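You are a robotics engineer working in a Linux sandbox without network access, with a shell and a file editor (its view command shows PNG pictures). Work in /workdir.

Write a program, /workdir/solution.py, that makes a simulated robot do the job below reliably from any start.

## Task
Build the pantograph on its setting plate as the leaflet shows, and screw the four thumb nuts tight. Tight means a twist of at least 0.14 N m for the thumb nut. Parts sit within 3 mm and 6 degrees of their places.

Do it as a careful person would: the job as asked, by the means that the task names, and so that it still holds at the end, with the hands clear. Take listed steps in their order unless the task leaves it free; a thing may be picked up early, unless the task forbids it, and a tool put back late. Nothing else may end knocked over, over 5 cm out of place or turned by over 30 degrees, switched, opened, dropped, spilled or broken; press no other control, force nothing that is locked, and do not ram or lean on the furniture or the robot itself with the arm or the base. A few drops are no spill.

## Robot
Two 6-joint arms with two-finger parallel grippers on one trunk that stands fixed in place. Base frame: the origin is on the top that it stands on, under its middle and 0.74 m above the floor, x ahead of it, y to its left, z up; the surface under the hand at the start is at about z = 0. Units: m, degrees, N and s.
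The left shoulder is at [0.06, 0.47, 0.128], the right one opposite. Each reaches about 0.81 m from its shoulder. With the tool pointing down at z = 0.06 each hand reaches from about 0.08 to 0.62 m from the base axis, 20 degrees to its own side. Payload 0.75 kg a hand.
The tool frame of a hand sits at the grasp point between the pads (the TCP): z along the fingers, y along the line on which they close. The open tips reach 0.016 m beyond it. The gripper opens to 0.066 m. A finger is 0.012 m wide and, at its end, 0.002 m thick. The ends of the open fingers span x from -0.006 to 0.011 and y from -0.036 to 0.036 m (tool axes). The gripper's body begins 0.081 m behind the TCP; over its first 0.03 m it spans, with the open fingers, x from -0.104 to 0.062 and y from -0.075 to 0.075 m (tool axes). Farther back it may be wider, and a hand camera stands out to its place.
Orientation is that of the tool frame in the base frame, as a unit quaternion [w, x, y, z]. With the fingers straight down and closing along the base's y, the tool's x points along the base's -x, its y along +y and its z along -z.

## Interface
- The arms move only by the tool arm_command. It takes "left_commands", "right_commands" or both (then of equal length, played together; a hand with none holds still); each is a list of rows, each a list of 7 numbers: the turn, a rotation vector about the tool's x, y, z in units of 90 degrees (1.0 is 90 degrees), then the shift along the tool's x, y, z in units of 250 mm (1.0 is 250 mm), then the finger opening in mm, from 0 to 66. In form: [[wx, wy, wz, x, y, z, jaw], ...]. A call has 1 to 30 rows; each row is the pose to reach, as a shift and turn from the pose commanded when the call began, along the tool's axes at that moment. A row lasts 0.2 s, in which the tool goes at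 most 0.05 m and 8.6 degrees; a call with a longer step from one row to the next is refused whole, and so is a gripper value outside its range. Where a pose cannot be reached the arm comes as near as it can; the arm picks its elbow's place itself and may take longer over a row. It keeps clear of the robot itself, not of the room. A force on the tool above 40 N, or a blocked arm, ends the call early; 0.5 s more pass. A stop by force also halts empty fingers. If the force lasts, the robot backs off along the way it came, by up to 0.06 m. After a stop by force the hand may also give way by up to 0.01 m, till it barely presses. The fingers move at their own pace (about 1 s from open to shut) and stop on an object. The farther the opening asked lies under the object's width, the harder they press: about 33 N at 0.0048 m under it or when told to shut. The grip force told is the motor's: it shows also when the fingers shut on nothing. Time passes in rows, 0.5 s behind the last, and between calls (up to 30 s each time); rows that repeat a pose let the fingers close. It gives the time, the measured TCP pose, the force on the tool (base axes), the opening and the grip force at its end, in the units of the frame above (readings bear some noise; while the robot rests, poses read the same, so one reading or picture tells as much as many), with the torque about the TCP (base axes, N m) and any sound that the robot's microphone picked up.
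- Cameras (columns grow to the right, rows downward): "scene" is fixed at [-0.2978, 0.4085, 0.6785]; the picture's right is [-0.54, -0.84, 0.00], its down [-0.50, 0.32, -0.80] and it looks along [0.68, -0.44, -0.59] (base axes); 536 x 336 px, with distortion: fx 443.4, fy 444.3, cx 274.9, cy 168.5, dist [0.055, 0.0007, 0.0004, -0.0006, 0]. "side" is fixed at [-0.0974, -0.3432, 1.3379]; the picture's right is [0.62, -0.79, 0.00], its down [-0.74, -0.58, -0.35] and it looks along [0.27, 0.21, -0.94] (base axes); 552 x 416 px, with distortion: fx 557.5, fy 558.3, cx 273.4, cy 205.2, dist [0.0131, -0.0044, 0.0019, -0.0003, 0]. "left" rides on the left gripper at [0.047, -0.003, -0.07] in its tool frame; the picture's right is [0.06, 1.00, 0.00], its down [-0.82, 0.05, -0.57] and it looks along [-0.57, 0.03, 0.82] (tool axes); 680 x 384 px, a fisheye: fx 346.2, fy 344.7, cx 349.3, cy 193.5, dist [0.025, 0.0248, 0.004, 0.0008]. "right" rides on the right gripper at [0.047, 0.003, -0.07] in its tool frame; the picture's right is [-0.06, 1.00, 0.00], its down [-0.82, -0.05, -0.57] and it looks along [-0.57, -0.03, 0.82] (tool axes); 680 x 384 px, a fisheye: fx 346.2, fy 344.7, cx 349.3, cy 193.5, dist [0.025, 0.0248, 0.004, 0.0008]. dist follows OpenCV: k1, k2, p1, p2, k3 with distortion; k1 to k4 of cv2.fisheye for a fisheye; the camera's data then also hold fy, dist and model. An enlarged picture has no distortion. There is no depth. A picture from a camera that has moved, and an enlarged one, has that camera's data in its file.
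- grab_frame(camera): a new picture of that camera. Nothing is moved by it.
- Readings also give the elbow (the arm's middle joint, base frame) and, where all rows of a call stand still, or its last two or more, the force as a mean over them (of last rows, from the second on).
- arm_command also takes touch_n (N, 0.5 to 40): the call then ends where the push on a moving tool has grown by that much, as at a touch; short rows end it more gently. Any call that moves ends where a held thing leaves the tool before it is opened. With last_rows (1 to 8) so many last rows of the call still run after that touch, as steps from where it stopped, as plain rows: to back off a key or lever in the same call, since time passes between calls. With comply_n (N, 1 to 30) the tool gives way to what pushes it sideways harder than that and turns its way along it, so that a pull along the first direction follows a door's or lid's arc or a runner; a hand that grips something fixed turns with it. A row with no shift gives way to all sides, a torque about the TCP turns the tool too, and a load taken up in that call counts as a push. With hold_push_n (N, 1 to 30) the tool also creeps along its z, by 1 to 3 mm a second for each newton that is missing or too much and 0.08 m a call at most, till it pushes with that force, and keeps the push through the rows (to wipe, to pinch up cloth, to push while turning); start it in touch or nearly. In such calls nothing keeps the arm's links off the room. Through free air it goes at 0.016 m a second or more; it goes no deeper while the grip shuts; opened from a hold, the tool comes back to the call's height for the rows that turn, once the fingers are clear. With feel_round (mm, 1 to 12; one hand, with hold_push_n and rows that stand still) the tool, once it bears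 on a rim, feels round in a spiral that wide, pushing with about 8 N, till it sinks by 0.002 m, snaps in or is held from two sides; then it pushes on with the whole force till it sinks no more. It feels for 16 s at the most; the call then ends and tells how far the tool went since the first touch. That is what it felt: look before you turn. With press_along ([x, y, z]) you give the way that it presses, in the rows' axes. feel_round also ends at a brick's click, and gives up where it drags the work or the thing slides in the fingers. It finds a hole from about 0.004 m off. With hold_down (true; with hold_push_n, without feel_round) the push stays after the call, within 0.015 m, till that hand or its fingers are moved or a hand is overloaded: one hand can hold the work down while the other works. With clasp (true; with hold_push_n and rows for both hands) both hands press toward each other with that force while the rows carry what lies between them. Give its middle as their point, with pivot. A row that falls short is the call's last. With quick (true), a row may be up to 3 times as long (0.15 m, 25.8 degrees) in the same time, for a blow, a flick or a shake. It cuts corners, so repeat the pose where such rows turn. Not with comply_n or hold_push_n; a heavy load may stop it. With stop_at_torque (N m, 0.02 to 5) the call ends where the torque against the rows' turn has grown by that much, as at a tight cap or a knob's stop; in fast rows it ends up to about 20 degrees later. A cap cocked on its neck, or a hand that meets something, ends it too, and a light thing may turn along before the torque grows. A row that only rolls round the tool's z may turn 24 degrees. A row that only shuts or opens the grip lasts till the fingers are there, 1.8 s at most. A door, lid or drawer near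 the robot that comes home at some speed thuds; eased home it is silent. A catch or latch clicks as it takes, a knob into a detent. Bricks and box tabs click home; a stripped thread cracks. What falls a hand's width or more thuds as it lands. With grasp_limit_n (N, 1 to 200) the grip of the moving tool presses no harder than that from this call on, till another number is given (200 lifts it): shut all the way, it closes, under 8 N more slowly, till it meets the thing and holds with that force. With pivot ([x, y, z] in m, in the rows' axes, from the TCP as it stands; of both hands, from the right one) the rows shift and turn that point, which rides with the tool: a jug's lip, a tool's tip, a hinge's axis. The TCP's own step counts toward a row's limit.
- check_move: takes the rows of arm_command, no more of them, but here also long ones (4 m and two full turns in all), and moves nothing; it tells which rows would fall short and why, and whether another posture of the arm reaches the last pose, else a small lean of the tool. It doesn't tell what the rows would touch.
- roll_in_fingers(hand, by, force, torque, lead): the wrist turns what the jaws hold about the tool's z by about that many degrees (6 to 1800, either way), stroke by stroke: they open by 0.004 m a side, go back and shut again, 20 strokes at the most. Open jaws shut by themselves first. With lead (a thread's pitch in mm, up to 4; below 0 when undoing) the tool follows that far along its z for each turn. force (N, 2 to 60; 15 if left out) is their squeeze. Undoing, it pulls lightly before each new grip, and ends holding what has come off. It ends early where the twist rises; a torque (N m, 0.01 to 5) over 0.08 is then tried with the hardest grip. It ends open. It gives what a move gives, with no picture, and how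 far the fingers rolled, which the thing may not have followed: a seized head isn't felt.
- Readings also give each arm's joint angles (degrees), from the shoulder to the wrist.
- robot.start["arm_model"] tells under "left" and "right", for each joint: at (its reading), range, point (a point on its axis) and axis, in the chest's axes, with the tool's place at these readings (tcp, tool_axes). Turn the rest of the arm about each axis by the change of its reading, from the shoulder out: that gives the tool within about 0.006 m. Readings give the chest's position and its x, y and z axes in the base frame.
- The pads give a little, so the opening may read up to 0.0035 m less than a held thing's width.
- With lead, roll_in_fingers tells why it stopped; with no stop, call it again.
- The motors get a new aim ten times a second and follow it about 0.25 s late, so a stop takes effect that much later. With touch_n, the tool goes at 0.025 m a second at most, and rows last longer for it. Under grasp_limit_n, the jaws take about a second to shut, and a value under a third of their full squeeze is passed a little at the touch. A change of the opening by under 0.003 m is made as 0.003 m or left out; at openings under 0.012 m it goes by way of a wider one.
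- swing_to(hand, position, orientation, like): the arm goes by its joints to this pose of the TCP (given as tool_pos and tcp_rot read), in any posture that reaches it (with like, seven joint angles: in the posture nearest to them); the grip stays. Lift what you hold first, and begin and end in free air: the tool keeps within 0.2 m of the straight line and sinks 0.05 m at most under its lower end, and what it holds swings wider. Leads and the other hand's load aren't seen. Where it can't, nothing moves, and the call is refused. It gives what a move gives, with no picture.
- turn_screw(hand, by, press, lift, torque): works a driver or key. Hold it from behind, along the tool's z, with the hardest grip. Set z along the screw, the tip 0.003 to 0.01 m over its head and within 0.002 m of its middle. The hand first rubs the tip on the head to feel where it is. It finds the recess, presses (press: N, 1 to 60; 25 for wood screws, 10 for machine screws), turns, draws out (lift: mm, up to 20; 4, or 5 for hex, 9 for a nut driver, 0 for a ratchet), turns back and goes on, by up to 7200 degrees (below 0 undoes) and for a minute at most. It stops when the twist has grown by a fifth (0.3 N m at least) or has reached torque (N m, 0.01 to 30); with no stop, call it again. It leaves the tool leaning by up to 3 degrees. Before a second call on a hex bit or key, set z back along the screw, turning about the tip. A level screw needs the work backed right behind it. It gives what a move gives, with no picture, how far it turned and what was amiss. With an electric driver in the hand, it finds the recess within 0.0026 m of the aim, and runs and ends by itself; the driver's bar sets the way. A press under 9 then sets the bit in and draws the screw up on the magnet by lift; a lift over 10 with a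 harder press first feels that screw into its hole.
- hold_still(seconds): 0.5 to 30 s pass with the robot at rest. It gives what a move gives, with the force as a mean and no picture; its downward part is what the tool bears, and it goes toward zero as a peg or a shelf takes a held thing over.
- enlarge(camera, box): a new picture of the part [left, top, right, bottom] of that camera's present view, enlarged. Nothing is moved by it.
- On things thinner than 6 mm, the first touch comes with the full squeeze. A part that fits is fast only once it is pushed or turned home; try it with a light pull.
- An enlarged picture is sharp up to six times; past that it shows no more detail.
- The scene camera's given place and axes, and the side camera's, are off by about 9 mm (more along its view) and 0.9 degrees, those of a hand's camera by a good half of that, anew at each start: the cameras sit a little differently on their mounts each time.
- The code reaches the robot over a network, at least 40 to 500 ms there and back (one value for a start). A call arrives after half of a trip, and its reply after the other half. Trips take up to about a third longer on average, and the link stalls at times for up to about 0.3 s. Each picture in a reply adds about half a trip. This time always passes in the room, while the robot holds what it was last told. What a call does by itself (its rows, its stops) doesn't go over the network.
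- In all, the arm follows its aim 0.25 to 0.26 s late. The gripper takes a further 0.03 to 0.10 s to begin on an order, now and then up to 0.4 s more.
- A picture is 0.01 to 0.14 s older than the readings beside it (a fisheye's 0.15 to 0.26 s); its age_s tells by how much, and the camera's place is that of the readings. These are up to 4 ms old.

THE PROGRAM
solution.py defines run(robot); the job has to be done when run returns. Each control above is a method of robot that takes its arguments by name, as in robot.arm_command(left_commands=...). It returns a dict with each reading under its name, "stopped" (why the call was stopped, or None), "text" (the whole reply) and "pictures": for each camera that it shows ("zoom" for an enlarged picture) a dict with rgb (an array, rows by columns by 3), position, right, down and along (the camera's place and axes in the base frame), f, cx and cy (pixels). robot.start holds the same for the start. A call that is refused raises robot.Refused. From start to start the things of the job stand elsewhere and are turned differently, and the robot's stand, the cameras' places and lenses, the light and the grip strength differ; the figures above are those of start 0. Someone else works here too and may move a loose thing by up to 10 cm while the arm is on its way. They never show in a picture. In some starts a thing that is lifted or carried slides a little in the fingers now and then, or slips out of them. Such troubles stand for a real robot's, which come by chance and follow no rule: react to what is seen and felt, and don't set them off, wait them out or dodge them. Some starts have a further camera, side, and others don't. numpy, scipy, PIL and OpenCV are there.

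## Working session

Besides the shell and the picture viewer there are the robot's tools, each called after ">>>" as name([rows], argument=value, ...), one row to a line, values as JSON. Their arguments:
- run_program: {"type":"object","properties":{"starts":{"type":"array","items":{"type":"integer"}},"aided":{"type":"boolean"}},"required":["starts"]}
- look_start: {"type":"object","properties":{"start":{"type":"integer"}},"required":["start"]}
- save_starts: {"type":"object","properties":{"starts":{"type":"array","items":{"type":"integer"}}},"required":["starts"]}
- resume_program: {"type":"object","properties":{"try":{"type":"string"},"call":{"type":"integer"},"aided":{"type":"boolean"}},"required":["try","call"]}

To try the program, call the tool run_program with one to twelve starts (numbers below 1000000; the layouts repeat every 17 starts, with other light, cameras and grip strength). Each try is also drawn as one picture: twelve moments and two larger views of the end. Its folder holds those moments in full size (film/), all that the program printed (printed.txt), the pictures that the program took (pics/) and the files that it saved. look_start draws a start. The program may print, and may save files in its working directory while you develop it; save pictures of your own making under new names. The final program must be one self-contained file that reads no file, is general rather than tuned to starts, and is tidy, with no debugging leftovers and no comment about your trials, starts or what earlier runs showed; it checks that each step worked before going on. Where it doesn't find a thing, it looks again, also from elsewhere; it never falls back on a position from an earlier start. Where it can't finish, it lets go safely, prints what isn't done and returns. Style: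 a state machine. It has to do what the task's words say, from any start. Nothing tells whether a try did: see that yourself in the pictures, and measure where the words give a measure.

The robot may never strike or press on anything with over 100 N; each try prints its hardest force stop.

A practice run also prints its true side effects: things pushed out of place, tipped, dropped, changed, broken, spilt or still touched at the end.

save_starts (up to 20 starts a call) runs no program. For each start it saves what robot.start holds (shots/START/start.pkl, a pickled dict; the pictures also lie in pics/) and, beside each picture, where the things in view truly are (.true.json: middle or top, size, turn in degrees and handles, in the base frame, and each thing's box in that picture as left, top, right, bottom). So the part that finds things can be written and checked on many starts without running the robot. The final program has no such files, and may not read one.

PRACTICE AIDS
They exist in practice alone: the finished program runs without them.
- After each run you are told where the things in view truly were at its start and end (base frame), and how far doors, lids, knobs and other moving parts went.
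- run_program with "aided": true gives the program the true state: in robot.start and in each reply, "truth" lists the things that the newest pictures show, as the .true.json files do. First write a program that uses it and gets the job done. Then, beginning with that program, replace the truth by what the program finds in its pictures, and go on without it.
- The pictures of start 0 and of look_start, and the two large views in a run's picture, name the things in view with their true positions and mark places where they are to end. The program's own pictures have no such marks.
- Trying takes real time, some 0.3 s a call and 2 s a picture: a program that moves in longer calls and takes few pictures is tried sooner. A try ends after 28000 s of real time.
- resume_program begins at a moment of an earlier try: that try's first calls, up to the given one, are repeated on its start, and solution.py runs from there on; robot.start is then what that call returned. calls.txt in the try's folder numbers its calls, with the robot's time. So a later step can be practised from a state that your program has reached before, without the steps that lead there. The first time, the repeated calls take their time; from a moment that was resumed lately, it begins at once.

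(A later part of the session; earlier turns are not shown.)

```bash
cd /workdir && cat src/s20_vision.py
```

```text
# ---------------------------------------------------------------- pictures and edge fitting

# How an edge shows: the step in (log R, log G, log B) from outside to inside.
ANY = (0.0, 0.0, 0.0)
LIGHTER = (0.58, 0.58, 0.58)
DARKER = (-0.58, -0.58, -0.58)
BLACKER = (-0.3, -0.5, -0.8)
YELLOWER = (0.7, 0.2, -0.9)
BLUER = (-0.9, -0.2, 0.6)
REDDER = (0.7, -0.6, -0.5)
STROKE = (9.0, 9.0, 9.0)  # a thin dark line instead of a step


class View:
    """One picture with its lens and its camera's pose."""

    def __init__(self, picture, camera):
        self.rgb = picture["rgb"]
        self.size = np.array(self.rgb.shape[1::-1])
        self.pose = camera
        self.f = np.array([picture["f"], picture.get("fy", picture["f"])])
        self.c = np.array([picture["cx"], picture["cy"]])
        self.fisheye = picture.get("model") == "fisheye"
        self.k = np.array(picture.get("dist", np.zeros(4)), float)
        self.hidden = np.zeros(self.rgb.shape[:2], np.uint8)
        self.blurred = {}

    def bend(self, theta):
        t2 = theta * theta
        k = self.k
        return theta * (1 + t2 * (k[0] + t2 * (k[1] + t2 * (k[2] + t2 * k[3]))))

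    def project(self, points):
        P = (points - self.pose[:3, 3]) @ self.pose[:3, :3]
        if self.fisheye:
            r = np.hypot(P[..., 0], P[..., 1]) + 1e-12
            theta = np.minimum(np.arctan2(r, P[..., 2]), 1.6)
            return P[..., :2] * (self.bend(theta) / r)[..., None] * self.f + self.c
        return P[..., :2] / np.maximum(P[..., 2:], 1e-3) * self.f + self.c

    def rays(self, uv):
        m = (np.asarray(uv, float) - self.c) / self.f
        d = length(m) + 1e-12
        table = np.linspace(0, 1.6, 800)
        theta = np.interp(d, self.bend(table), table) if self.fisheye else np.arctan(d)
        ray = np.concatenate([m * (np.sin(theta) / d)[..., None], np.cos(theta)[..., None]], -1)
        return ray @ self.pose[:3, :3].T

    def on_level(self, uv, z):
        """Where the sight lines through these pixel places come down to the height z."""
        rays = self.rays(uv)
        return self.pose[:3, 3] + rays * (z - self.pose[2, 3]) / np.minimum(rays[..., 2:], -1e-3)

    def hide(self, outline, margin):
        """Mask what lies behind a closed outline in space."""
        shares = np.linspace(0, 1, 12, endpoint=False)[:, None, None]
        dense = (outline + shares * (np.roll(outline, -1, 0) - outline)).transpose(1, 0, 2)
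        polygon = np.rint(np.clip(self.project(dense.reshape(-1, 3)), -2e4, 2e4)).astype(np.int32)
        cv2.fillPoly(self.hidden, [polygon], 1)
        cv2.polylines(self.hidden, [polygon], True, 1, max(1, int(2 * margin * self.f[0])))

    def log_colour(self, sigma):
        sigma = max(sigma, 0.6)
        if sigma not in self.blurred:
            smooth = cv2.GaussianBlur(self.rgb.astype(np.float32), (0, 0), sigma)
            self.blurred[sigma] = np.log(smooth + 20.0)
        return self.blurred[sigma]

    def shows(self, uv, border=2):
        """Which pixel places lie inside the picture and are not behind a finger."""
        inside = ((uv > border) & (uv < self.size - 1 - border)).all(-1)
        ij = np.clip(np.rint(uv), 0, self.size - 1).astype(int)
        return inside & (self.hidden[ij[..., 1], ij[..., 0]] == 0)


def pixels(view, mrad):
    return max(round(mrad * view.f[0] / 500) / 2, 1.0)


def sample(image, uv):
    """Bilinear samples at a 2-D array of pixel places."""
    uv = uv.astype(np.float32)
    return cv2.remap(image, uv[..., 0], uv[..., 1], cv2.INTER_LINEAR,
                     borderMode=cv2.BORDER_REPLICATE)


class Shape:
    """A rigid thing of boxes and upright cylinders, with rims and strokes on its faces.

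    edges() gives rows of: point, tangent, direction to the inside, look.
    """

    def __init__(self, step):
        self.step = step
        self.boxes, self.cylinders, self.marks = [], [], []
        self.low, self.high = np.full(3, np.inf), np.full(3, -np.inf)

    def enclose(self, low, high):
        self.low = np.minimum(self.low, np.array(low) * MM)
        self.high = np.maximum(self.high, np.array(high) * MM)

    def box(self, low, high, look, crease=ANY):
        self.boxes.append((np.array(low, float) * MM, np.array(high, float) * MM, look, crease))
        self.enclose(low, high)

    def cylinder(self, x, y, z0, z1, r, look, crease=ANY):
        self.cylinders.append((np.array([x, y, z0, z1, r]) * MM, look, crease))
        self.enclose((x - r, y - r, z0), (x + r, y + r, z1))

    def line(self, a, b, inside, look, step=None):
        count = max(2, int(round(np.linalg.norm(b - a) / (step or self.step))))
        rows = np.empty((count, 12))
        rows[:, :3] = a + (np.arange(count)[:, None] + 0.5) / count * (b - a)
        rows[:, 3:] = np.r_[unit(b - a), inside, look]
        return rows

    def circle(self, x, y, z, r, look, count=12):
        count = max(count, int(round(2 * np.pi * r / self.step)))
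        a = (np.arange(count) + 0.5) * 2 * np.pi / count
        out = np.stack([np.cos(a), np.sin(a), 0 * a], 1)
        return np.hstack([[x, y, z] + r * out, np.cross(UP, out), -out, np.tile(look, (count, 1))])

    def mark_line(self, a, b, inside, look, step=None, facing=1):
        rows = self.line(np.array(a) * MM, np.array(b) * MM, inside, look, step)
        self.marks.append((rows, facing))

    def mark_circle(self, x, y, z, r, look, facing=1, count=12):
        self.marks.append((self.circle(x * MM, y * MM, z * MM, r * MM, look, count), facing))

    def box_edges(self, eye, low, high, look, crease):
        ends = (low, high)
        for along, i, j in ((0, 1, 2), (1, 0, 2), (2, 0, 1)):
            for si, sj in ((0, 0), (0, 1), (1, 0), (1, 1)):
                a = low.copy()
                a[i], a[j] = ends[si][i], ends[sj][j]
                sees_i = (eye[i] - a[i]) * (2 * si - 1) > 0
                sees_j = (eye[j] - a[j]) * (2 * sj - 1) > 0
                style = crease if sees_i and sees_j else look
                if (sees_i or sees_j) and style is not None:
                    b = a.copy()
                    b[along] = high[along]
                    inside = np.zeros(3)
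                    inside[i], inside[j] = 1 - 2 * si, 1 - 2 * sj
                    yield self.line(a, b, inside, style)

    def cylinder_edges(self, eye, size, look, crease):
        x, y, z0, z1, r = size
        if look is None:
            return
        for z, sign in ((z0, -1), (z1, 1)):
            rows = self.circle(x, y, z, r, look)
            sees_side = ((rows[:, :3] - eye) * rows[:, 6:9]).sum(1) > 0
            rows[:, 8] = -sign
            if (eye[2] - z) * sign <= 0:
                yield rows[sees_side]
            elif crease is None:
                yield rows[~sees_side]
            else:
                rows[sees_side, 9:] = crease
                yield rows
        away = np.hypot(eye[0] - x, eye[1] - y)
        if away > r * 1.05:
            middle = np.arctan2(eye[1] - y, eye[0] - x)
            for a in middle + np.arccos(r / away) * np.array([-1, 1]):
                out = np.array([np.cos(a), np.sin(a), 0])
                yield self.line([x, y, z0] + r * out, [x, y, z1] + r * out, -out, look)

    def edges(self, eye):
        parts = [rows for rows, facing in self.marks if (eye[2] - rows[0, 2]) * facing > 0]
        for box in self.boxes:
            parts.extend(self.box_edges(eye, *box))
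        for cylinder in self.cylinders:
            parts.extend(self.cylinder_edges(eye, *cylinder))
        rows = np.vstack(parts)
        return rows[~self.covers(rows[:, :3], eye, -0.1 * MM)]

    def covers(self, points, eye, grow):
        """Which sight lines from the points to the eye pass through this shape."""
        d = eye - points
        d = np.where(np.abs(d) < 1e-9, 1e-9, d)
        hit = np.zeros(len(points), bool)
        for low, high, _, _ in self.boxes:
            a, b = (low - grow - points) / d, (high + grow - points) / d
            hit |= np.maximum(np.minimum(a, b).max(1), 0) < np.minimum(np.maximum(a, b).min(1), 1)
        for (x, y, z0, z1, r), _, _ in self.cylinders:
            a, b = (z0 - grow - points[:, 2]) / d[:, 2], (z1 + grow - points[:, 2]) / d[:, 2]
            first, last = np.maximum(np.minimum(a, b), 0), np.minimum(np.maximum(a, b), 1)
            flat = points[:, :2] - [x, y]
            s = -(flat * d[:, :2]).sum(1) / (d[:, :2] ** 2).sum(1)
            nearest = flat + np.clip(s, first, np.maximum(first, last))[:, None] * d[:, :2]
            hit |= (first < last) & (np.linalg.norm(nearest, axis=1) < r + grow)
        return hit

    def hull(self):
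        """Points along the edges of the boxes and round the rims of the cylinders."""
        points = []
        for low, high, _, _ in self.boxes:
            for x in np.linspace(low[0], high[0], int((high - low)[0] / 0.02) + 2):
                points += [(x, y, z) for y in (low[1], high[1]) for z in (low[2], high[2])]
        for (x, y, z0, z1, r), _, _ in self.cylinders:
            around = np.radians(np.arange(0, 360, 30 if r > 0.01 else 90))
            points += [(x + r * np.cos(a), y + r * np.sin(a), z) for a in around for z in (z0, z1)]
        return np.array(points)

    def gap(self, points):
        """How far points lie outside this shape (below zero: inside)."""
        gaps = [np.maximum(low - points, points - high) for low, high, _, _ in self.boxes]
        for (x, y, z0, z1, r), _, _ in self.cylinders:
            gaps.append(np.stack([length(points[..., :2] - [x, y]) - r,
                                  np.maximum(z0 - points[..., 2], points[..., 2] - z1)], -1))
        return np.min([length(np.maximum(d, 0)) + np.minimum(d.max(-1), 0) for d in gaps], 0)


def visible_edges(eye, shape, T, others=()):
    """Edge samples of a shape at T that other (shape, pose, margin) triples leave free."""
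    rows = shape.edges(apply(inverse(T), eye))
    for other, place, margin in others:
        back = inverse(place)
        rows = rows[~other.covers(apply(back @ T, rows[:, :3]), apply(back, eye), margin)]
    return rows


class Assembly:
    """Several (shape, pose, margin) triples that show their edges as one thing."""

    def __init__(self, members):
        self.members = members

    def edges(self, eye):
        parts = []
        for shape, T, _ in self.members:
            rows = visible_edges(eye, shape, T, [other for other in self.members if other[1] is not T])
            R = T[:3, :3].T
            parts.append(np.c_[apply(T, rows[:, :3]), rows[:, 3:6] @ R, rows[:, 6:9] @ R, rows[:, 9:]])
        return np.vstack(parts)


def project_edges(view, T, rows):
    """Pixel places and inward picture normals of edge samples; T may be a stack of poses."""
    uv = view.project(apply(T, rows[:, :3]))
    along = unit(view.project(apply(T, rows[:, :3] + 1e-4 * rows[:, 3:6])) - uv)
    inward = view.project(apply(T, rows[:, :3] + 1e-4 * rows[:, 6:9])) - uv
    normal = np.stack([-along[..., 1], along[..., 0]], -1)
    return uv, normal * np.where((inward * normal).sum(-1) < 0, -1, 1)[..., None]


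def edge_strength(outer, middle, inner, look):
    """How strongly log colours across an edge show the look that it should have."""
    step = inner - outer
    signed = (step * look).sum(-1)
    stroke = 1.7 * (np.minimum(inner, outer) - middle).sum(-1)
    plain = np.linalg.norm(step, axis=-1)
    return np.where(look[..., 0] == STROKE[0], stroke, np.where(look.any(-1), signed, plain))


def score_poses(view, poses, rows, scale, full=0.25, unseen=0.15):
    """Mean edge support, 0 to 1, of each pose at a blur of scale pixels."""
    image = view.log_colour(0.7 * scale)
    scores = []
    for i in range(0, len(poses), 500):
        uv, normal = project_edges(view, poses[i:i + 500], rows)
        colours = [sample(image, uv + k * 1.3 * scale * normal) for k in (-1, 0, 1)]
        support = np.tanh(np.maximum(edge_strength(*colours, rows[None, :, 9:]), 0) / full)
        scores.append(np.where(view.shows(uv), support, unseen).mean(1))
    return np.concatenate(scores)


def match_edges(view, T, rows, scale):
    """Look along each sample's normal for its edge.

    Gives the rows in view, their normals, offsets (px), strengths and which side is burnt out.
    """
    uv, normal = project_edges(view, T, rows)
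    keep = view.shows(uv) & view.shows(uv + 3 * scale * normal) & view.shows(uv - 3 * scale * normal)
    rows, uv, normal = rows[keep], uv[keep], normal[keep]
    if not len(rows):
        return rows, normal, np.zeros(0), np.zeros(0), np.zeros(0)
    image = view.log_colour(0.7 * scale)
    k = np.arange(-13, 14) * 0.5 * scale
    across = uv[:, None] + k[None, :, None] * normal[:, None]
    side = 1.2 * scale * normal[:, None, ::-1] * [1, -1]
    profile = (sample(image, across) + sample(image, across + side) + sample(image, across - side)) / 3
    look = rows[:, None, 9:]
    stroke = look[..., 0] == STROKE[0]
    strength = np.where(stroke, edge_strength(profile[:, :-10], profile[:, 5:-5], profile[:, 10:], look),
                        edge_strength(profile[:, 3:-7], profile[:, 5:-5], profile[:, 7:-3], look))
    k = k[5:-5]
    a, b, c = strength[:, :-2], strength[:, 1:-1], strength[:, 2:]
    liking = np.sqrt(np.maximum(b, 0)) * np.exp(-0.5 * (k[1:-1] / (2.8 * scale)) ** 2)
    liking *= (b >= a) & (b >= c)
    n, best = np.arange(len(rows)), liking.argmax(1)
    offset = k[best + 1] + 0.5 * scale * peak_offset(a[n, best], b[n, best], c[n, best])
    # The log picture shifts a blurred edge to its dark side; the linear one does not.
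    linear = np.exp(profile).sum(-1)
    slope = np.where(stroke, -linear[:, 5:-5], np.abs(linear[:, 7:-3] - linear[:, 3:-7]))
    near = np.clip(best[:, None] + 1 + np.arange(-2, 3), 1, len(k) - 2)
    top = near[n, slope[n[:, None], near].argmax(1)]
    before, peak, after = (slope[n, top + step] for step in (-1, 0, 1))
    sharp = (peak >= np.maximum(before, after)) & (peak > 0.35 * b[n, best] * linear[n, top + 5])
    offset = np.where(sharp, k[top] + 0.5 * scale * peak_offset(before, peak, after), offset)
    burnt = np.clip((linear - 3 * 262) / 30, 0, 1)
    return (rows, normal, offset, np.where(liking[n, best] > 0, b[n, best], 0),
            burnt[n, best + 11] - burnt[n, best + 1])


def peak_offset(a, b, c):
    return np.clip(0.5 * (a - c) / np.minimum(a - 2 * b + c, -1e-6), -0.5, 0.5)


class Fit:
    """A fitted pose with its support (share of edges found) and its information matrix."""

    def __init__(self, T, support, count, information):
        self.T, self.support, self.count, self.information = T, support, count, information
        self.merit = (support - 0.4) * count


def fit_shape(views, shape, T, scales, others=(), prior=None, faint=0.06):
    """Refine the pose T of a shape on one or more pictures.

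    scales are blurs in milliradians, coarse to fine; prior is (pose, frame in it, six sigmas).
    Two more unknowns take up how far burnt-out areas bloom over their edges, and by how many
    millimetres the sight lines of the first and the last picture pass each other.
    """
    apart = unit(np.cross(*[view.pose[:3, 3] - T[:3, 3] for view in (views[0], views[-1])])) * MM
    skews, miss = np.linspace(-0.5, 0.5, len(views))[:, None] * apart, 0.0
    for mrad in scales:
        columns = []
        for view, skew in zip(views, skews):
            scale, there = pixels(view, mrad), pose(p=miss * skew) @ T
            rows = visible_edges(view.pose[:3, 3], shape, T, others)
            seen, normal, offset, strength, burnt = match_edges(view, there, rows, scale)
            P = apply(there, seen[:, :3])
            uv = view.project(P)
            slope = np.stack([((view.project(P + 1e-5 * e) - uv) * normal).sum(1) / 1e-5
                              for e in T[:3, :3].T], 1)
            columns.append((np.c_[np.cross(seen[:, :3], slope), slope, burnt, slope @ (skew @ T[:3, :3])],
                            offset, np.clip(strength / faint - 0.7, 0, 1), np.full(len(seen), scale),
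                            seen[:, 9] != STROKE[0]))
        J, r, w, tolerance, sure = (np.concatenate(column) for column in zip(*columns))
        if w[sure].sum() < 8:
            return Fit(T, 0.0, sure.sum(), np.zeros((6, 6)))
        A, b = np.eye(8), np.r_[np.zeros(7), -miss]
        A[:6, :6], b[:6] = prior_terms(T, prior)
        x = np.zeros(8)
        for width in (3.0, 2.0, 1.2, 0.8, 0.6, 0.6):
            weight = w / (1 + ((r - J @ x) / (width * tolerance)) ** 2) ** 2 / tolerance ** 2
            H = J.T @ (J * weight[:, None])
            x = np.linalg.solve(H + A, J.T @ (weight * r) + b)
        T, miss = T @ twist(x[:6]), miss + x[7]
    found = (w * (np.abs(r - J @ x) < tolerance))[sure]
    return Fit(T, found.mean(), len(found), H[:6, :6] - np.outer(H[6, :6], H[6, :6]) / (H[6, 6] + 1))


def prior_terms(T, prior):
    damping = np.diag(spread(30, 50) ** -2)
    if prior is None:
        return damping, np.zeros(6)
    expected, frame, sigmas = prior
    steps = twist(1e-5 * np.vstack([np.zeros(6), np.eye(6)]))
    errors = untwist(inverse(expected @ frame) @ T @ steps @ frame) / sigmas
    J = (errors[1:] - errors[0]).T / 1e-5
    return J.T @ J + damping, -J.T @ errors[0]


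def scatter(T, frame, sigmas, count):
    """T itself and random poses round it, turned and shifted in the axes of a frame."""
    x = np.random.default_rng(count).normal(size=(count, 6)) * sigmas
    x[0] = 0
    return frame @ twist(x) @ inverse(frame) @ T


def best_pose(view, shape, poses, mrad, others=()):
    """The one of these nearby poses whose outline the picture bears out best."""
    rows = visible_edges(view.pose[:3, 3], shape, poses[0], others)
    rows = rows[rows[:, 9] != STROKE[0]]
    rows = rows[::len(rows) // 150 + 1]
    return poses[score_poses(view, poses, rows, pixels(view, mrad)).argmax()]
```

```bash
cd /workdir && cat src/s50_finding.py; cat dev/h.py; cat dev/ed.py; ls runs/045_start6 | head -20; ls runs/045_start6/pics | sed -n 60,80p
```

```text
# ---------------------------------------------------------------- finding loose parts

def ground(points):
    """Height of the plate, board or table under these places."""
    x, y = np.abs(points[..., 0]), np.abs(points[..., 1])
    return np.where((x < 0.11) & (y < 0.175), 0, np.where((x < 0.15) & (y < 0.41), BOARD, TABLE))


def disc(diameter):
    return cv2.getStructuringElement(cv2.MORPH_ELLIPSE, (diameter, diameter))


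def ground_map(view, cell):
    """A grid of places on the ground, their pixel places, and which of them the picture shows."""
    x, y = np.meshgrid(np.arange(-0.39, 0.33, cell), np.arange(-0.63, 0.63, cell), indexing="ij")
    points = np.stack([x, y, x], -1)
    points[..., 2] = ground(points)
    uv = view.project(points)
    return points, uv, view.shows(uv) & (angle_between(view.pose[:3, 3] - points, UP) < 52)


def board_tint(view):
    """Log red over blue of the board, against which this camera's colours are judged."""
    points, uv, seen = ground_map(view, 6 * MM)
    colour = sample(view.log_colour(1), uv)[seen & (points[..., 2] == BOARD)]
    return np.median(colour[:, 0] - colour[:, 2])


def notice(view, kind, known):
    """Places of blobs of a post's or nut's colour and size that no known (shape, pose) explains."""
    cell = 1.5 * MM
    points, uv, seen = ground_map(view, cell)
    colour = sample(view.log_colour(pixels(view, 2)), uv)
    warmth, light = colour[..., 0] - colour[..., 2] - view.tint, colour[..., 2].copy()
    for level, share in ((0, 0.6), (BOARD, 1.0), (TABLE, 0.65)):
        region = seen & (points[..., 2] == level)
        if region.any():
            light[region] -= np.percentile(light[region], 65) + np.log(share)
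    if kind is NUT:
        mask = (warmth > 0.62) | ((light > 0.6) & (points[..., 2] == BOARD))
    else:
        mask = (light < -0.1) & (warmth > 0.02) & (warmth < 0.36) & (3 * warmth - light > 0.42)
    mask = cv2.morphologyEx((mask & seen).astype(np.uint8), cv2.MORPH_OPEN, disc(2))
    mask = fill_holes(cv2.morphologyEx(mask, cv2.MORPH_CLOSE, disc(5)))
    cells = np.nonzero(mask)
    for shape, T in known:
        back = inverse(T)
        mask[cells] &= ~shape.covers(apply(back, points[cells]), apply(back, view.pose[:3, 3]), 1.5 * MM)
    depth = cv2.distanceTransform(mask, cv2.DIST_L2, 5) * cell
    places = []
    while depth.max() > 5 * MM:
        peak = np.unravel_index(depth.argmax(), depth.shape)
        away = length(points[..., :2] - points[peak][:2])
        if depth[peak] < 20 * MM:
            ray = uv[(away < 16 * MM) & (depth > 0.6 * depth[peak])].mean(0)
            places.append(view.on_level(ray, points[peak][2] + kind.middle[2]))
        depth[away < max(24 * MM, 2 * depth[peak])] = 0
    return places


def fill_holes(mask):
    outlines, _ = cv2.findContours(mask, cv2.RETR_EXTERNAL, cv2.CHAIN_APPROX_SIMPLE)
    return cv2.drawContours(mask, outlines, -1, 1, cv2.FILLED)


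def recognise(view, kind, point, count):
    """The best (score, pose) pairs of a post or nut near a point, from all ways that it may lie."""
    eye = view.pose[:3, 3]
    far = length(point - eye)
    frame = pose(turn_onto(UP, point - eye), point)
    half, reach, bins = 50, 13, 16
    grid = np.stack(np.meshgrid(*[np.arange(-half, half + 1) * MM] * 2, [0.0]), -1)[:, :, 0]
    uv = view.project(apply(frame, grid))
    patch = sample(view.log_colour(pixels(view, 0.6 * MM / far * 1000)), uv)
    looks = np.array([ANY, BLACKER, YELLOWER, DARKER])
    dx, dy = (cv2.Sobel(patch, cv2.CV_32F, *order) / 3 for order in ((1, 0), (0, 1)))
    turns = np.arange(bins)[:, None, None, None] * 2 * np.pi / bins
    steps = dx * np.cos(turns) + dy * np.sin(turns)
    across = length(np.roll(steps, bins // 4, 0))
    strength = edge_strength(0 * steps, 0 * steps, steps, looks[:, None, None, None]) - 0.7 * across
    strength = np.tanh(np.maximum(strength, 0) / 0.2).reshape(-1, *patch.shape[:2])
    maps = np.array([np.where(view.shows(uv), (m + cv2.dilate(m, disc(3))) / 2, 0.2) for m in strength])
    windows = np.lib.stride_tricks.sliding_window_view(maps, (2 * reach + 1,) * 2, (1, 2))
    found = []
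    for tilt in np.arange(0, 181, 10):
        sector = 360 / len(kind.likes)
        for side in np.linspace(0, sector, int(sector * np.sin(np.radians(tilt)) / 12) + 1, endpoint=False):
            facing = turn("y", 180 - tilt) @ turn("z", side) @ pose(p=-kind.middle)
            rows = kind.shape.edges(apply(inverse(facing), [0, 0, -far]))
            size, rows = len(rows), rows[::len(rows) // 80 + 1]
            look = length(rows[:, None, 9:] - looks).argmin(1)
            poses = turn("z", np.arange(0, 360, 10)) @ facing
            places, normals = project_edges(Pinhole(far), poses, rows)
            ij = np.clip(np.rint(places / MM).astype(int) + half - reach, 0, 2 * (half - reach))
            which = look * bins + np.rint(heading(normals) / 360 * bins).astype(int) % bins
            scores = windows[which, ij[..., 1], ij[..., 0]].mean(1)
            scores = (scores - 0.45) * np.sqrt(size)
            scores[apply(frame @ poses, kind.points)[..., 2].min(1) < point[2] - 0.02] = -np.inf
            roll, y, x = np.unravel_index(scores.argmax(), scores.shape)
            found.append((scores.max(), frame @ shift((x - reach) * MM, (y - reach) * MM) @ poses[roll]))
    return sorted(found, key=lambda pair: -pair[0])[:count]


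class Pinhole:
    """A camera on the z axis, this far before the origin, that draws at full size there."""

    def __init__(self, far):
        self.far = far

    def project(self, points):
        return points[..., :2] * self.far / (self.far + points[..., 2:])


def hovering(kind, T):
    """How far a part's lowest place is over the ground; below zero it would be sunk into it."""
    points = apply(T, kind.points)
    return min(SETTING.gap(points).min(), points[:, 2].min() - TABLE)


def at_rest(kind, T):
    """T laid flat on the ground, if it nearly lies so."""
    floors = (T @ kind.likes[:, None] @ inverse(kind.rests)).reshape(-1, 4, 4)
    floor, middle = floors[floors[:, 2, 2].argmax()], apply(T, kind.middle)
    level = pose(turn_onto(floor[:3, 2], UP), middle) @ pose(p=-middle)
    foot = (level @ floor)[:3, 3]
    flat = raised(level @ T, ground(foot) - foot[2])
    alike = angle_between(floor[:3, 2], UP) < 6 and abs(ground(foot) - foot[2]) < 2.5 * MM
    return flat if alike and hovering(kind, flat) > -0.5 * MM else T


def locate(views, kind, point, others):
    """The fit of a post or nut near a point that pictures from two sides bear out best."""
    def merit(fit):
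        return fit.merit - 6 * max(-hovering(kind, fit.T) / MM - 1.5, 0)

    trials = []
    for view, other in (views, views[::-1]):
        for _, T in recognise(view, kind, point, 8):
            ray = unit(apply(T, kind.middle) - view.pose[:3, 3])
            poses = pose(p=np.outer(np.r_[0, -21:22:1.5] * MM, ray)) @ T
            trials.append(fit_shape(views, kind.shape, best_pose(other, kind.shape, poses, 8), (8, 6, 4), others))
    fits = [fit_shape(views, kind.shape, fit.T, (4, 3, 3, 3), others) for fit in sorted(trials, key=merit)[-5:]]
    return max(fits, key=merit)


def notice_holes(view):
    """Pixel places of dark round spots with wood all round them."""
    cell = 1.25 * MM
    points = ground_map(view, cell)[0]
    points[..., 2] = RAILS + 7 * MM
    uv = view.project(points)
    colour = sample(view.log_colour(0.8), uv)
    red = np.where(view.shows(uv), colour[..., 0], 0).astype(np.float32)
    ring = np.zeros((11, 11), np.uint8)
    cv2.circle(ring, (5, 5), 5, 1)
    warmth = cv2.erode(colour[..., 0] - colour[..., 2] - np.float32(view.tint), ring)
    depth = cv2.erode(red, ring) - cv2.blur(red, (3, 3))
    peaks = (depth > 0.12) & (depth >= cv2.dilate(depth, disc(13))) & (warmth > 0.1) & (red > 0)
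    return uv[peaks][np.argsort(-depth[peaks])[:25]]


def fit_bar(views, kind, T, others, scales=(12, 8, 6, 4, 3, 3)):
    return fit_shape(views, kind.shape, T, scales, others, (T, np.eye(4), spread((1.0, 6, 6), 12)))


def overlap(kind, T, other, place):
    """Whether two bars would lie along each other."""
    inside = other.shape.gap(apply(inverse(place) @ T, kind.points)) < 8 * MM
    return inside.mean() > 0.35


def find_bars(views, others):
    """(kind, pose) of all bars that the pictures show, found by their pairs of holes."""
    holes = [(view, notice_holes(view)) for view in views]
    guesses = []
    for level in (17 * MM, 6 * MM, -8 * MM):
        points = np.vstack([view.on_level(uv, level) for view, uv in holes])
        for i, j in np.argwhere(np.abs(length(points[:, None] - points) - 0.1125) < 6 * MM):
            middle = pose(p=(points[i] + points[j]) / 2) @ turn("z", heading(points[j] - points[i]))
            guesses += [(kind, middle @ shift(-(kind.holes[0] + 56.25) * MM, 0, -7 * MM)) for kind in BARS]
    fits = []
    for kind in BARS:
        poses = np.array([T for other, T in guesses if other is kind]).reshape(-1, 4, 4)
        if not len(poses):
            continue
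        rows = kind.shape.edges(UP)[::2]
        scores = sum(score_poses(view, poses, rows, pixels(view, 7), unseen=0.6) for view in views)
        for _ in range(8):
            T = poses[scores.argmax()]
            fit = fit_bar(views, kind, T, others)
            if fit.support > 0.62 and fit.count > 70 and hovering(kind, fit.T) > -6 * MM:
                fits.append((kind, fit))
            far, turned = distance(poses[:, None], T @ kind.likes)
            scores[((far < 0.025) & (turned < 12)).any(-1)] = 0
    bars = []
    for kind, fit in sorted(fits, key=lambda pair: (0.6 - pair[1].support) * pair[1].count):
        if not any(overlap(kind, fit.T, *bar) or overlap(*bar, kind, fit.T) for bar in bars):
            bars.append((kind, fit.T))
    return bars
# ---- development harness: logging, overlays, state snapshots for resume_program
import pickle, time, glob, io, os, json
np.set_printoptions(precision=2, suppress=True, linewidth=200)
class DEV:
    t = 0.0; calls = 0; n = 0; stop = None; state = ''; last = None; fine = True; pics = True; cpu = time.process_time()
LOG = open('log.txt', 'w')
def log(*a): print('[%5.0f #%d]' % (DEV.t, DEV.calls), *a, flush=True, file=LOG)
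_print = print
def print(*a, **k):
    _print(*a, **k)
    if 'file' not in k: log('PRINT', *a)
class Proxy:
    def __init__(s, real): s.real = real; s.start = real.start; s.Refused = real.Refused
    def __getattr__(s, n):
        def f(**k):
            try: r = getattr(s.real, n)(**k)
            except s.Refused as e: log('REFUSED', n, str(e)[:150]); raise
            for l in r.get('text', '').split('\n'):
                if 'sound' in l or 'heard' in l or 'microphone' in l: log('SOUND', l[:150])
            if r.get('truth'): DEV.truth = r['truth']
            DEV.calls += 1; DEV.t = r.get('time_s', DEV.t); DEV.last = r; return r
        return f
def _names():
    return {id(v): k for k, v in globals().items() if isinstance(v, (type, Kind, Shape))}
def snapshot(b, state):
    names = _names()
    class P(pickle.Pickler):
        def persistent_id(s, o):
            if isinstance(o, Proxy): return 'robot'
            if isinstance(o, type) and o.__name__ in globals() and globals()[o.__name__] is o and o.__module__ == Arm.__module__: return o.__name__
            if isinstance(o, (Kind, Shape)): return names.get(id(o))
    with open('state_%04d_%s.pkl' % (DEV.calls, state), 'wb') as f:
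        pickle.dump((DEV.t, DEV.calls, state, [a.q for a in b.arms]), f); P(f).dump(b)
def restore(robot):
    t = robot.start['time_s']; qs = [Arm.__new__(Arm) for _ in 'lr']; best = None
    for a, n in zip(qs, ('left', 'right')): a.name = n
    for f in glob.glob('/workdir/runs/*/state_*.pkl') + glob.glob('/workdir/runs/*/*/state_*.pkl'):
        h = pickle.load(open(f, 'rb'))
        if (f.endswith(DEV.file) if hasattr(DEV, 'file') else abs(h[0] - t) < 1.5):
            class U(pickle.Unpickler):
                def persistent_load(s, p): return robot if p == 'robot' else globals()[p]
            fh = open(f, 'rb'); pickle.load(fh); b = U(fh).load(); e = 0
            for a in b.arms: q = a.q; a.take(robot.start); e += np.abs(a.q - q).max()
            key = (round(e / 2), round(abs(h[0] - t), 1), -os.path.getmtime(f))
            if best is None or key < best[0]: best = (key, b, h, f)
    DEV.t, DEV.calls = best[2][:2]
    if hasattr(DEV, 'file'):
        DEV.calls = DEV.call
        for a in best[1].arms: a.guess_aim(); a.jaw = min(a.width, a.WIDEST)
    for a in best[1].arms:
        a.__dict__.setdefault('sag', a.lag(a.q)[0])
        if not hasattr(a.chain, 'zeros'): a.chain.signs = np.array([-a.side, 1, 1, -a.side, 1, -a.side]); a.chain.zeros = np.array([0, 78.79, 11.21, .035, .035, -.047])
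    for old, new in zip(best[1].jobs, leaflet_jobs()): old.__dict__ = {**new.__dict__, **old.__dict__, **({} if old.part else dict(seat=new.seat, depth=new.depth))}
    best[1].scene.__dict__ = {**Scene().__dict__, **best[1].scene.__dict__}
    for p in best[1].scene.parts: p.__dict__ = {**Part(p.kind, p.T).__dict__, **p.__dict__}
    best[1].robot = robot; best[1].__dict__.setdefault('patience', 70)
    for j in best[1].jobs: j.done = j.done or (j.part is not None and j.kind is not NUT)
    log('restored', best[3], "key", best[0][:2])
    return best[1], best[2][2]
def overlay(views, shape, T, others, tag):
    if not DEV.pics: return
    ims = []
    for v in views:
        im = (255 * (v.rgb[:, :, ::-1] / 255.) ** .7).astype(np.uint8).copy()
        rows = visible_edges(v.pose[:3, 3], shape, T, others); uv, _ = project_edges(v, T, rows)
        for p, ok in zip(uv, v.shows(uv)):
            if ok: cv2.circle(im, tuple(int(round(a * 16)) for a in p), 12 if v.fisheye else 22, (0, 255, 0), -1, cv2.LINE_AA, 4)
        ims.append(cv2.resize(im, None, fx=480 / im.shape[0], fy=480 / im.shape[0], interpolation=cv2.INTER_AREA))
    cv2.imwrite('o%04d_%s_%s.jpg' % (DEV.calls, DEV.state, tag), np.hstack(ims))
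def show(T): return '%s %s' % (T[:3, 3] * 1e3, np.degrees(rotvec(T[:3, :3])))
def keep(views, **k):
    if DEV.pics: pickle.dump(dict(views=[{**v.__dict__, 'blurred': {}, 'hidden': np.packbits(v.hidden), 'rgb': cv2.imencode('.png', v.rgb)[1]} for v in views], **k), open('v%04d_%s.pkl' % (DEV.calls, DEV.state), 'wb'))
def parts_of(scene): return [(p.kind.name, p.T, p.job) for p in scene.parts]
_refit, _locate, _nudge, _plan, _step, _fit_bar = refit, locate, Arm.aim_joints, plan, Builder.step, fit_bar
def refit(views, part, scene, frame, sigmas, *a, **k):
    f = _refit(views, part, scene, frame, sigmas, *a, **k); d = untwist(inverse(frame) @ f.T @ inverse(part.T) @ frame)
    log('  refit', part.kind.name, 'sup %.2f n %d' % (f.support, f.count), 'moved', d[3:] * 1e3, np.degrees(d[:3]))
    keep(views, kind=part.kind.name, T=part.T, frame=frame, sigmas=sigmas, parts=parts_of(scene), fit=f.T)
    overlay(views, part.kind.shape, f.T, scene.occluders(part), 'refit'); return f
def locate(views, kind, point, others):
    f = _locate(views, kind, point, others)
    log('  locate', kind.name, 'sup %.2f n %d' % (f.support, f.count), 'at', apply(f.T, kind.middle) * 1e3, 'tilt %.1f gap %.1f' % (angle_between(f.T[:3, 2], UP), hovering(kind, f.T) * 1e3))
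    keep(views, kind=kind.name, point=point, parts=parts_of(DEV.b.scene), fit=f.T)
    overlay(views, kind.shape, f.T, others, 'locate'); return f
def nudge(arm, T, *a, **k):
    _nudge(arm, T, *a, **k); DEV.trace.append('%.1f,%.1f,%.1f' % tuple((arm.tool[:3, 3] - DEV.goal[:3, 3]) * 1e3))
DEV.trace = []; DEV.goal = np.eye(4)
def traced(f):
    def g(arm, T, *a, **k):
        DEV.goal = T; DEV.trace = []; r = f(arm, T, *a, **k)
        log('  ' + f.__name__, ' '.join(DEV.trace[1::2] if f.__name__ == 'settle' else DEV.trace), 'j2 %.0f' % arm.q[2], 'rot', np.degrees(rotvec(arm.tool[:3, :3] @ T[:3, :3].T)), 'F', DEV.last[arm.name + '_contact_force']); return r
    return g
Arm.aim_joints = nudge; Arm.sink = traced(Arm.sink); Arm.settle = traced(Arm.settle)
_sight_plate = sight_plate
def sight_plate(view, scene, *a):
    _sight_plate(view, scene, *a); T = scene.plate; p = DEV.b.job.seat[:3, 3]
    log('  plate at seat', (apply(T, p) - p) * 1e3, np.degrees(rotvec(T[:3, :3])))
    overlay([view], PLATE, T, scene.occluders()[1:], 'plate')
def plan(arms, part, job, obstacles):
    l = _plan(arms, part, job, obstacles); t = part.T @ l.like @ l.grasp
    log('  plan', DEV.b.job.name, l.arm.name, 'part', show(part.T), 'lean %.0f' % angle_between(t[:3, 2], -UP), 'FINAL' if l.final else 'to ' + show(l.goal)); return l
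def step(b, state):
    DEV.state = state.__name__; DEV.b = b
    if DEV.calls and DEV.state != 'test': snapshot(b, DEV.state)
    if DEV.stop and DEV.stop(b, DEV.state): log('dev stop'); return None
    log(DEV.state, b.job.name if b.job else '', b.arm.name, 'w %.1f' % (b.arm.width * 1e3)); r = _step(b, state)
    if DEV.state in ('survey', 'search'):
        for p in b.scene.parts: log('    ', p.kind.name, p.middle * 1e3, 'tilt %.0f' % angle_between(p.T[:3, 2], UP), p.job or '')
    return r
Builder.step = step
def run(robot):
    robot = Proxy(robot)
    if robot.start['time_s'] > 0: b, state = restore(robot)
    else: b, state = Builder(robot), 'find_plate'
    b.run(getattr(b, getattr(DEV, 'first', state)))
    log('end; cpu %.0f' % (time.process_time() - DEV.cpu))
def fit_bar(views, kind, T, others, *a):
    f = _fit_bar(views, kind, T, others, *a)
    if DEV.state == 'inspect':
        log('  fit_bar', kind.name, 'sup %.2f n %d' % (f.support, f.count), show(T), '->', show(f.T)); overlay(views, kind.shape, f.T, others, 'bar')
    return f

_let_go = Builder.let_go
def let_go(b):
    log('  letgo', (b.part.T - b.place)[:3, 3] * 1e3); _let_go(b)
Builder.let_go = let_go
def _tip(a): return ((apply(a.tool, [0, 0, .016]) - np.r_[DEV.b.part.middle[:2], NUT_SEAT]) * 1e3).round(1)
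_roll = Arm.roll
def roll(a, *k):
    t0, w0, j = _tip(a), a.width, a.q[5]; m0 = DEV.last[a.name + '_torque'][2]; r = _roll(a, *k); L = DEV.last
    log('  roll', t0, '->', _tip(a), 'by %.0f' % (a.q[5] - j), 'MET' if r else '', 'w %.1f %.1f' % (w0 * 1e3, a.width * 1e3), 'g', L[a.name + '_grip_force'], 'Mz', m0, L[a.name + '_torque'][2], L.get('sound', ''))
    return r
Arm.roll = roll

_draw_tight, _aim = Stance.draw_tight, Stance.aim
def draw_tight(s, nut):
    a = s.arm; out = []; t0 = _tip(a); j = a.q[5]
    def f(s, *k): _aim(s, *k); out.append('%.0f:%.2f/%.1f' % (a.q[5] - j, a.twist, _tip(a)[2]))
    Stance.aim = f
    try: r = _draw_tight(s, nut)
    finally: Stance.aim = aim; log('  draw', t0, '->', _tip(a), 'w %.1f' % (a.width * 1e3), ' '.join(out[-9:]))
    return r
DEV.heights = []
def aim(s, *k):
    h = _tip(s.arm)[2]; _aim(s, *k); DEV.heights += ['(%.1f)' % h] * ('%.1f' % h not in DEV.heights[-1:]) + ['%.1f' % _tip(s.arm)[2]]
Stance.draw_tight, Stance.aim = draw_tight, aim
_turn_nut = Builder.turn_nut
def turn_nut(b):
    a = b.arm; t0 = _tip(a); DEV.heights.append('|'); r = _turn_nut(b)
    log('  stroke', ' '.join(DEV.heights), t0[:2], 'lean %.1f j2 %.0f' % (angle_between(a.tool[:3, 2], -UP), a.q[2]), 'screwed %.2f' % (b.job.screwed * 1e3)); DEV.heights = []; return r
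Builder.turn_nut = turn_nut
def sub(f,a,b,n=1):
    import glob
    f=glob.glob(f'/workdir/src/{f}*.py')[0] if '/' not in f and f[0]=='s' and f[1].isdigit() else f
    s=open(f).read(); assert s.count(a)>=1,(f,a); assert n==0 or s.count(a)==n,(f,a,s.count(a)); open(f,'w').write(s.replace(a,b))
def between(f,a,b,new):
    import glob
    f=glob.glob(f'/workdir/src/{f}*.py')[0] if '/' not in f else f
    s=open(f).read(); i=s.index(a); j=s.index(b,i+1) if b else len(s); open(f,'w').write(s[:i]+new+s[j:])
calls.txt
film
film.png
log.txt
o0070_inspect_locate.jpg
o0073_pick_refit.jpg
o0085_seat_refit.jpg
o0086_seat_plate.jpg
o0098_seat_refit.jpg
o0102_verify_plate.jpg
o0105_verify_plate.jpg
o0105_verify_refit.jpg
o0112_inspect_locate.jpg
o0114_pick_refit.jpg
o0127_seat_refit.jpg
o0128_seat_plate.jpg
o0141_seat_refit.jpg
o0145_verify_plate.jpg
o0148_verify_plate.jpg
o0148_verify_refit.jpg
087_zoom.png
090_zoom.json
090_zoom.png
094_zoom.json
094_zoom.png
1015_left.json
1015_left.png
1018_left.json
1018_left.png
108_zoom.json
108_zoom.png
109_right.json
109_right.png
122_zoom.json
122_zoom.png
126_right.json
126_right.png
130_right.json
130_right.png
133_right.json
133_right.png
```

```bash
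cd /workdir && sed -n 236,252p runs/045_start6/calls.txt | cut -c1-200; ls runs/045_start6 | grep -E "o02(3|5)"; for r in runs/04[45]_*; do echo $r; grep -A4 -E "\] pick (long|pencil|short)" $r/log.txt | grep sink | cut -c1-220 | sed -e 's/rot.*F/F/'; done; H=480 ./mont runs/045_start6/o0237_pick_refit.jpg runs/045_start6/o0259_pick_refit.jpg
```

```text
236 419.2 s arm_command
237 419.5 s grab_frame
238 420.8 s swing_to
239 421.9 s swing_to
240 422.9 s swing_to
241 424.0 s swing_to
242 425.0 s swing_to
243 426.1 s swing_to
244 427.1 s swing_to
245 428.1 s swing_to
246 429.0 s swing_to
247 430.0 s swing_to
248 431.1 s swing_to
249 432.2 s arm_command
250 433.6 s arm_command
251 435.2 s arm_command
252 438.2 s arm_command
o0234_inspect_bar.jpg
o0237_pick_refit.jpg
o0256_inspect_bar.jpg
o0259_pick_refit.jpg
runs/044_start1
[  476 #273]   sink 1.2,-0.8,9.3 0.9,-0.6,5.8 0.7,-0.7,1.8 0.8,-0.9,0.6 j2 110 F [0.3, -0.7, 4.1]
[  527 #309]   sink 0.4,-0.3,9.0 -0.0,-0.3,5.3 -0.1,-0.4,2.8 0.5,-0.9,-0.6 j2 100 F [0.6, -1.1, 3.9]
[  580 #345]   sink 0.4,-0.2,7.8 0.3,-0.5,4.8 -0.4,-0.4,0.8 -0.3,-0.4,-0.7 j2 108 F [0.9, -0.2, 3.7]
[  652 #385]   sink 0.9,-0.3,8.9 0.9,-0.5,5.4 0.8,-0.6,2.7 1.0,-0.5,0.0 j2 96 F [2.3, -0.9, 3.3]
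[  717 #420]   sink 0.3,0.4,9.8 0.3,0.3,5.4 0.5,0.8,3.3 0.5,0.9,-0.1 j2 49 F [0.3, 2.2, 3.3]
runs/044_start11
[  389 #253]   sink 0.4,-1.0,9.3 0.5,-1.3,6.1 -0.1,-0.9,2.3 0.1,-1.0,-0.4 j2 113 F [0.0, -0.5, 3.6]
[  442 #291]   sink -0.0,-1.1,9.0 -0.5,-1.1,6.0 -0.9,-0.8,1.6 -0.8,-0.9,0.6 j2 100 F [0.9, -1.3, 2.6]
[  492 #329]   sink 0.7,-1.1,8.7 0.2,-0.9,6.1 -0.2,-0.9,2.1 -0.3,-0.5,0.1 j2 113 F [1.3, -1.2, 4.1]
[  537 #363]   sink 0.7,-0.6,9.1 0.5,-0.6,5.7 0.9,-0.9,2.3 0.7,-0.7,0.5 j2 99 F [0.4, -0.8, 3.9]
[  600 #401]   sink 0.4,0.6,8.0 0.3,-0.0,4.7 0.4,0.1,1.2 0.4,0.3,-0.2 j2 90 F [-0.2, 1.9, 3.3]
runs/044_start3
[  374 #236]   sink 0.6,-0.9,8.8 0.5,-0.8,5.8 0.6,-1.0,2.4 1.0,-1.3,-0.1 j2 118 F [0.9, -0.2, 3.9]
[  426 #272]   sink 1.0,-0.5,9.7 0.8,-0.5,6.0 0.5,-0.6,2.8 0.7,-1.2,-0.3 j2 103 F [0.9, -0.8, 3.4]
[  475 #310]   sink -0.5,-0.2,7.3 0.4,-0.6,4.9 0.6,-0.5,1.6 0.3,-0.5,-1.0 j2 118 F [0.1, 0.1, 3.8]
[  537 #351]   sink 0.5,-0.2,9.4 0.4,-0.3,6.3 0.8,-0.5,2.6 0.6,-0.3,-0.3 j2 106 F [0.5, -0.3, 3.3]
[  586 #384]   sink -0.0,0.0,7.6 -0.9,0.5,4.3 -0.7,0.6,0.9 -0.9,0.7,-0.1 j2 82 F [1.1, 1.8, 3.8]
runs/044_start30
[  428 #255]   sink 0.4,0.2,7.6 0.4,0.3,4.8 0.5,0.1,1.0 0.3,0.2,-0.8 j2 110 F [2.3, -1.3, 4.4]
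[  476 #293]   sink -0.3,-0.8,8.4 -0.9,-0.4,4.4 -0.5,-0.8,1.7 -0.5,-0.8,-0.4 j2 97 F [1.6, -1.4, 3.2]
[  528 #330]   sink -0.1,-0.4,8.2 -0.0,-0.6,4.5 0.2,-0.7,1.2 0.5,-0.9,-0.7 j2 109 F [1.6, 0.0, 3.1]
[  596 #372]   sink 0.2,0.3,8.4 0.7,0.1,5.2 1.0,-0.3,1.5 0.6,0.2,-0.2 j2 104 F [1.5, -1.2, 4.0]
[  643 #404]   sink 0.1,0.4,9.3 0.3,0.8,5.5 0.2,0.8,1.9 0.1,1.2,0.7 0.1,1.4,-0.9 j2 97 F [-1.3, 1.8, 4.3]
runs/045_start19
[  378 #231]   sink 0.2,-0.8,9.5 0.8,-1.1,5.7 0.2,-0.6,1.9 0.2,-0.7,1.8 0.3,-0.8,1.7 0.4,-1.0,1.6 j2 119 F [-6.0, 3.4, 27.9]
[  428 #269]   sink -0.1,-0.2,9.1 0.2,-0.6,5.3 -0.1,-0.6,2.1 0.6,-1.0,-0.2 j2 104 F [1.0, -0.1, 4.3]
[  482 #306]   sink 0.6,-0.6,9.0 0.7,-0.6,5.6 0.7,-0.6,1.9 1.0,-0.6,-0.0 j2 117 F [1.4, 0.3, 3.9]
[  538 #343]   sink 0.0,-0.1,8.7 0.1,-1.0,5.1 0.0,-0.7,2.5 -0.1,-0.3,-0.5 j2 125 F [0.1, -0.4, 4.5]
runs/045_start6
[  431 #248]   sink 0.0,0.2,8.3 0.2,-0.1,5.2 -0.0,0.1,1.5 -0.0,0.0,1.4 -0.0,0.0,1.4 0.1,0.0,1.3 0.1,-0.1,1.2 j2 125 F [-7.3, 1.0, 33.8]
[  461 #269]   sink 0.3,-0.5,8.2 0.7,-0.4,4.5 0.3,-0.5,1.7 0.3,-0.6,1.6 0.4,-0.6,1.6 0.4,-0.7,1.5 j2 115 F [-4.7, 1.0, 24.2]
[  525 #311]   sink 1.0,-1.2,9.2 0.8,-1.1,6.3 0.9,-1.1,2.4 0.6,-1.3,0.8 1.2,-1.4,-1.8 j2 110 F [1.6, -0.6, 3.7]
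[  586 #352]   sink 0.7,-0.3,7.8 -0.2,-0.3,4.5 0.3,-0.0,0.9 0.3,0.1,-0.1 j2 122 F [2.1, -0.5, 3.8]
[  660 #396]   sink 0.0,-0.1,7.9 0.1,-0.1,4.9 0.8,-0.6,1.3 0.3,-0.3,-0.2 j2 117 F [1.4, -1.4, 4.8]
runs/045_start8
[  422 #255]   sink 1.0,-0.4,8.0 0.6,0.2,4.6 0.8,-0.2,0.7 0.6,0.1,-0.5 j2 116 F [1.4, -1.2, 3.1]
[  475 #297]   sink 0.5,-0.2,8.1 0.3,-0.6,4.7 0.5,-0.9,1.5 0.2,-0.6,-0.5 j2 103 F [0.8, -0.3, 3.5]
[  527 #336]   sink 0.9,0.2,7.3 0.9,0.4,4.7 0.4,-0.4,1.1 0.4,-0.0,-0.3 j2 117 F [1.2, -0.9, 4.0]
[  598 #380]   sink -0.3,-0.2,7.3 0.1,-0.6,4.7 0.2,-0.5,1.6 0.4,-0.9,-0.2 j2 103 F [1.2, -1.4, 3.8]
[  652 #413]   sink 0.2,0.3,9.2 0.2,0.2,6.4 0.3,0.7,2.5 0.4,0.6,0.2 j2 42 F [1.0, 3.4, 4.1]
runs/045_start9
[  443 #230]   sink 1.2,-0.7,9.2 0.5,-0.5,5.7 0.8,-0.7,2.1 0.5,-0.8,-0.1 j2 121 F [0.6, -0.7, 3.3]
[  514 #274]   sink -0.2,-0.5,8.1 -0.2,-0.9,4.4 -0.1,-1.2,1.2 -0.7,-0.9,-0.7 j2 105 F [1.3, -0.7, 3.1]
[  576 #314]   sink 0.3,-0.5,7.9 -0.0,-0.3,4.9 0.1,-0.5,1.7 0.4,-0.7,-0.2 j2 120 F [0.7, -0.3, 3.2]
[  648 #355]   sink 0.3,-0.2,8.4 0.0,0.1,4.2 0.5,-0.3,1.4 0.1,-0.4,-0.1 j2 108 F [0.6, -0.4, 4.0]
[  706 #384]   sink 0.1,0.5,9.5 0.3,0.9,6.3 0.4,0.9,2.3 0.5,1.3,0.3 j2 98 F [0.6, 0.6, 3.0]
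```

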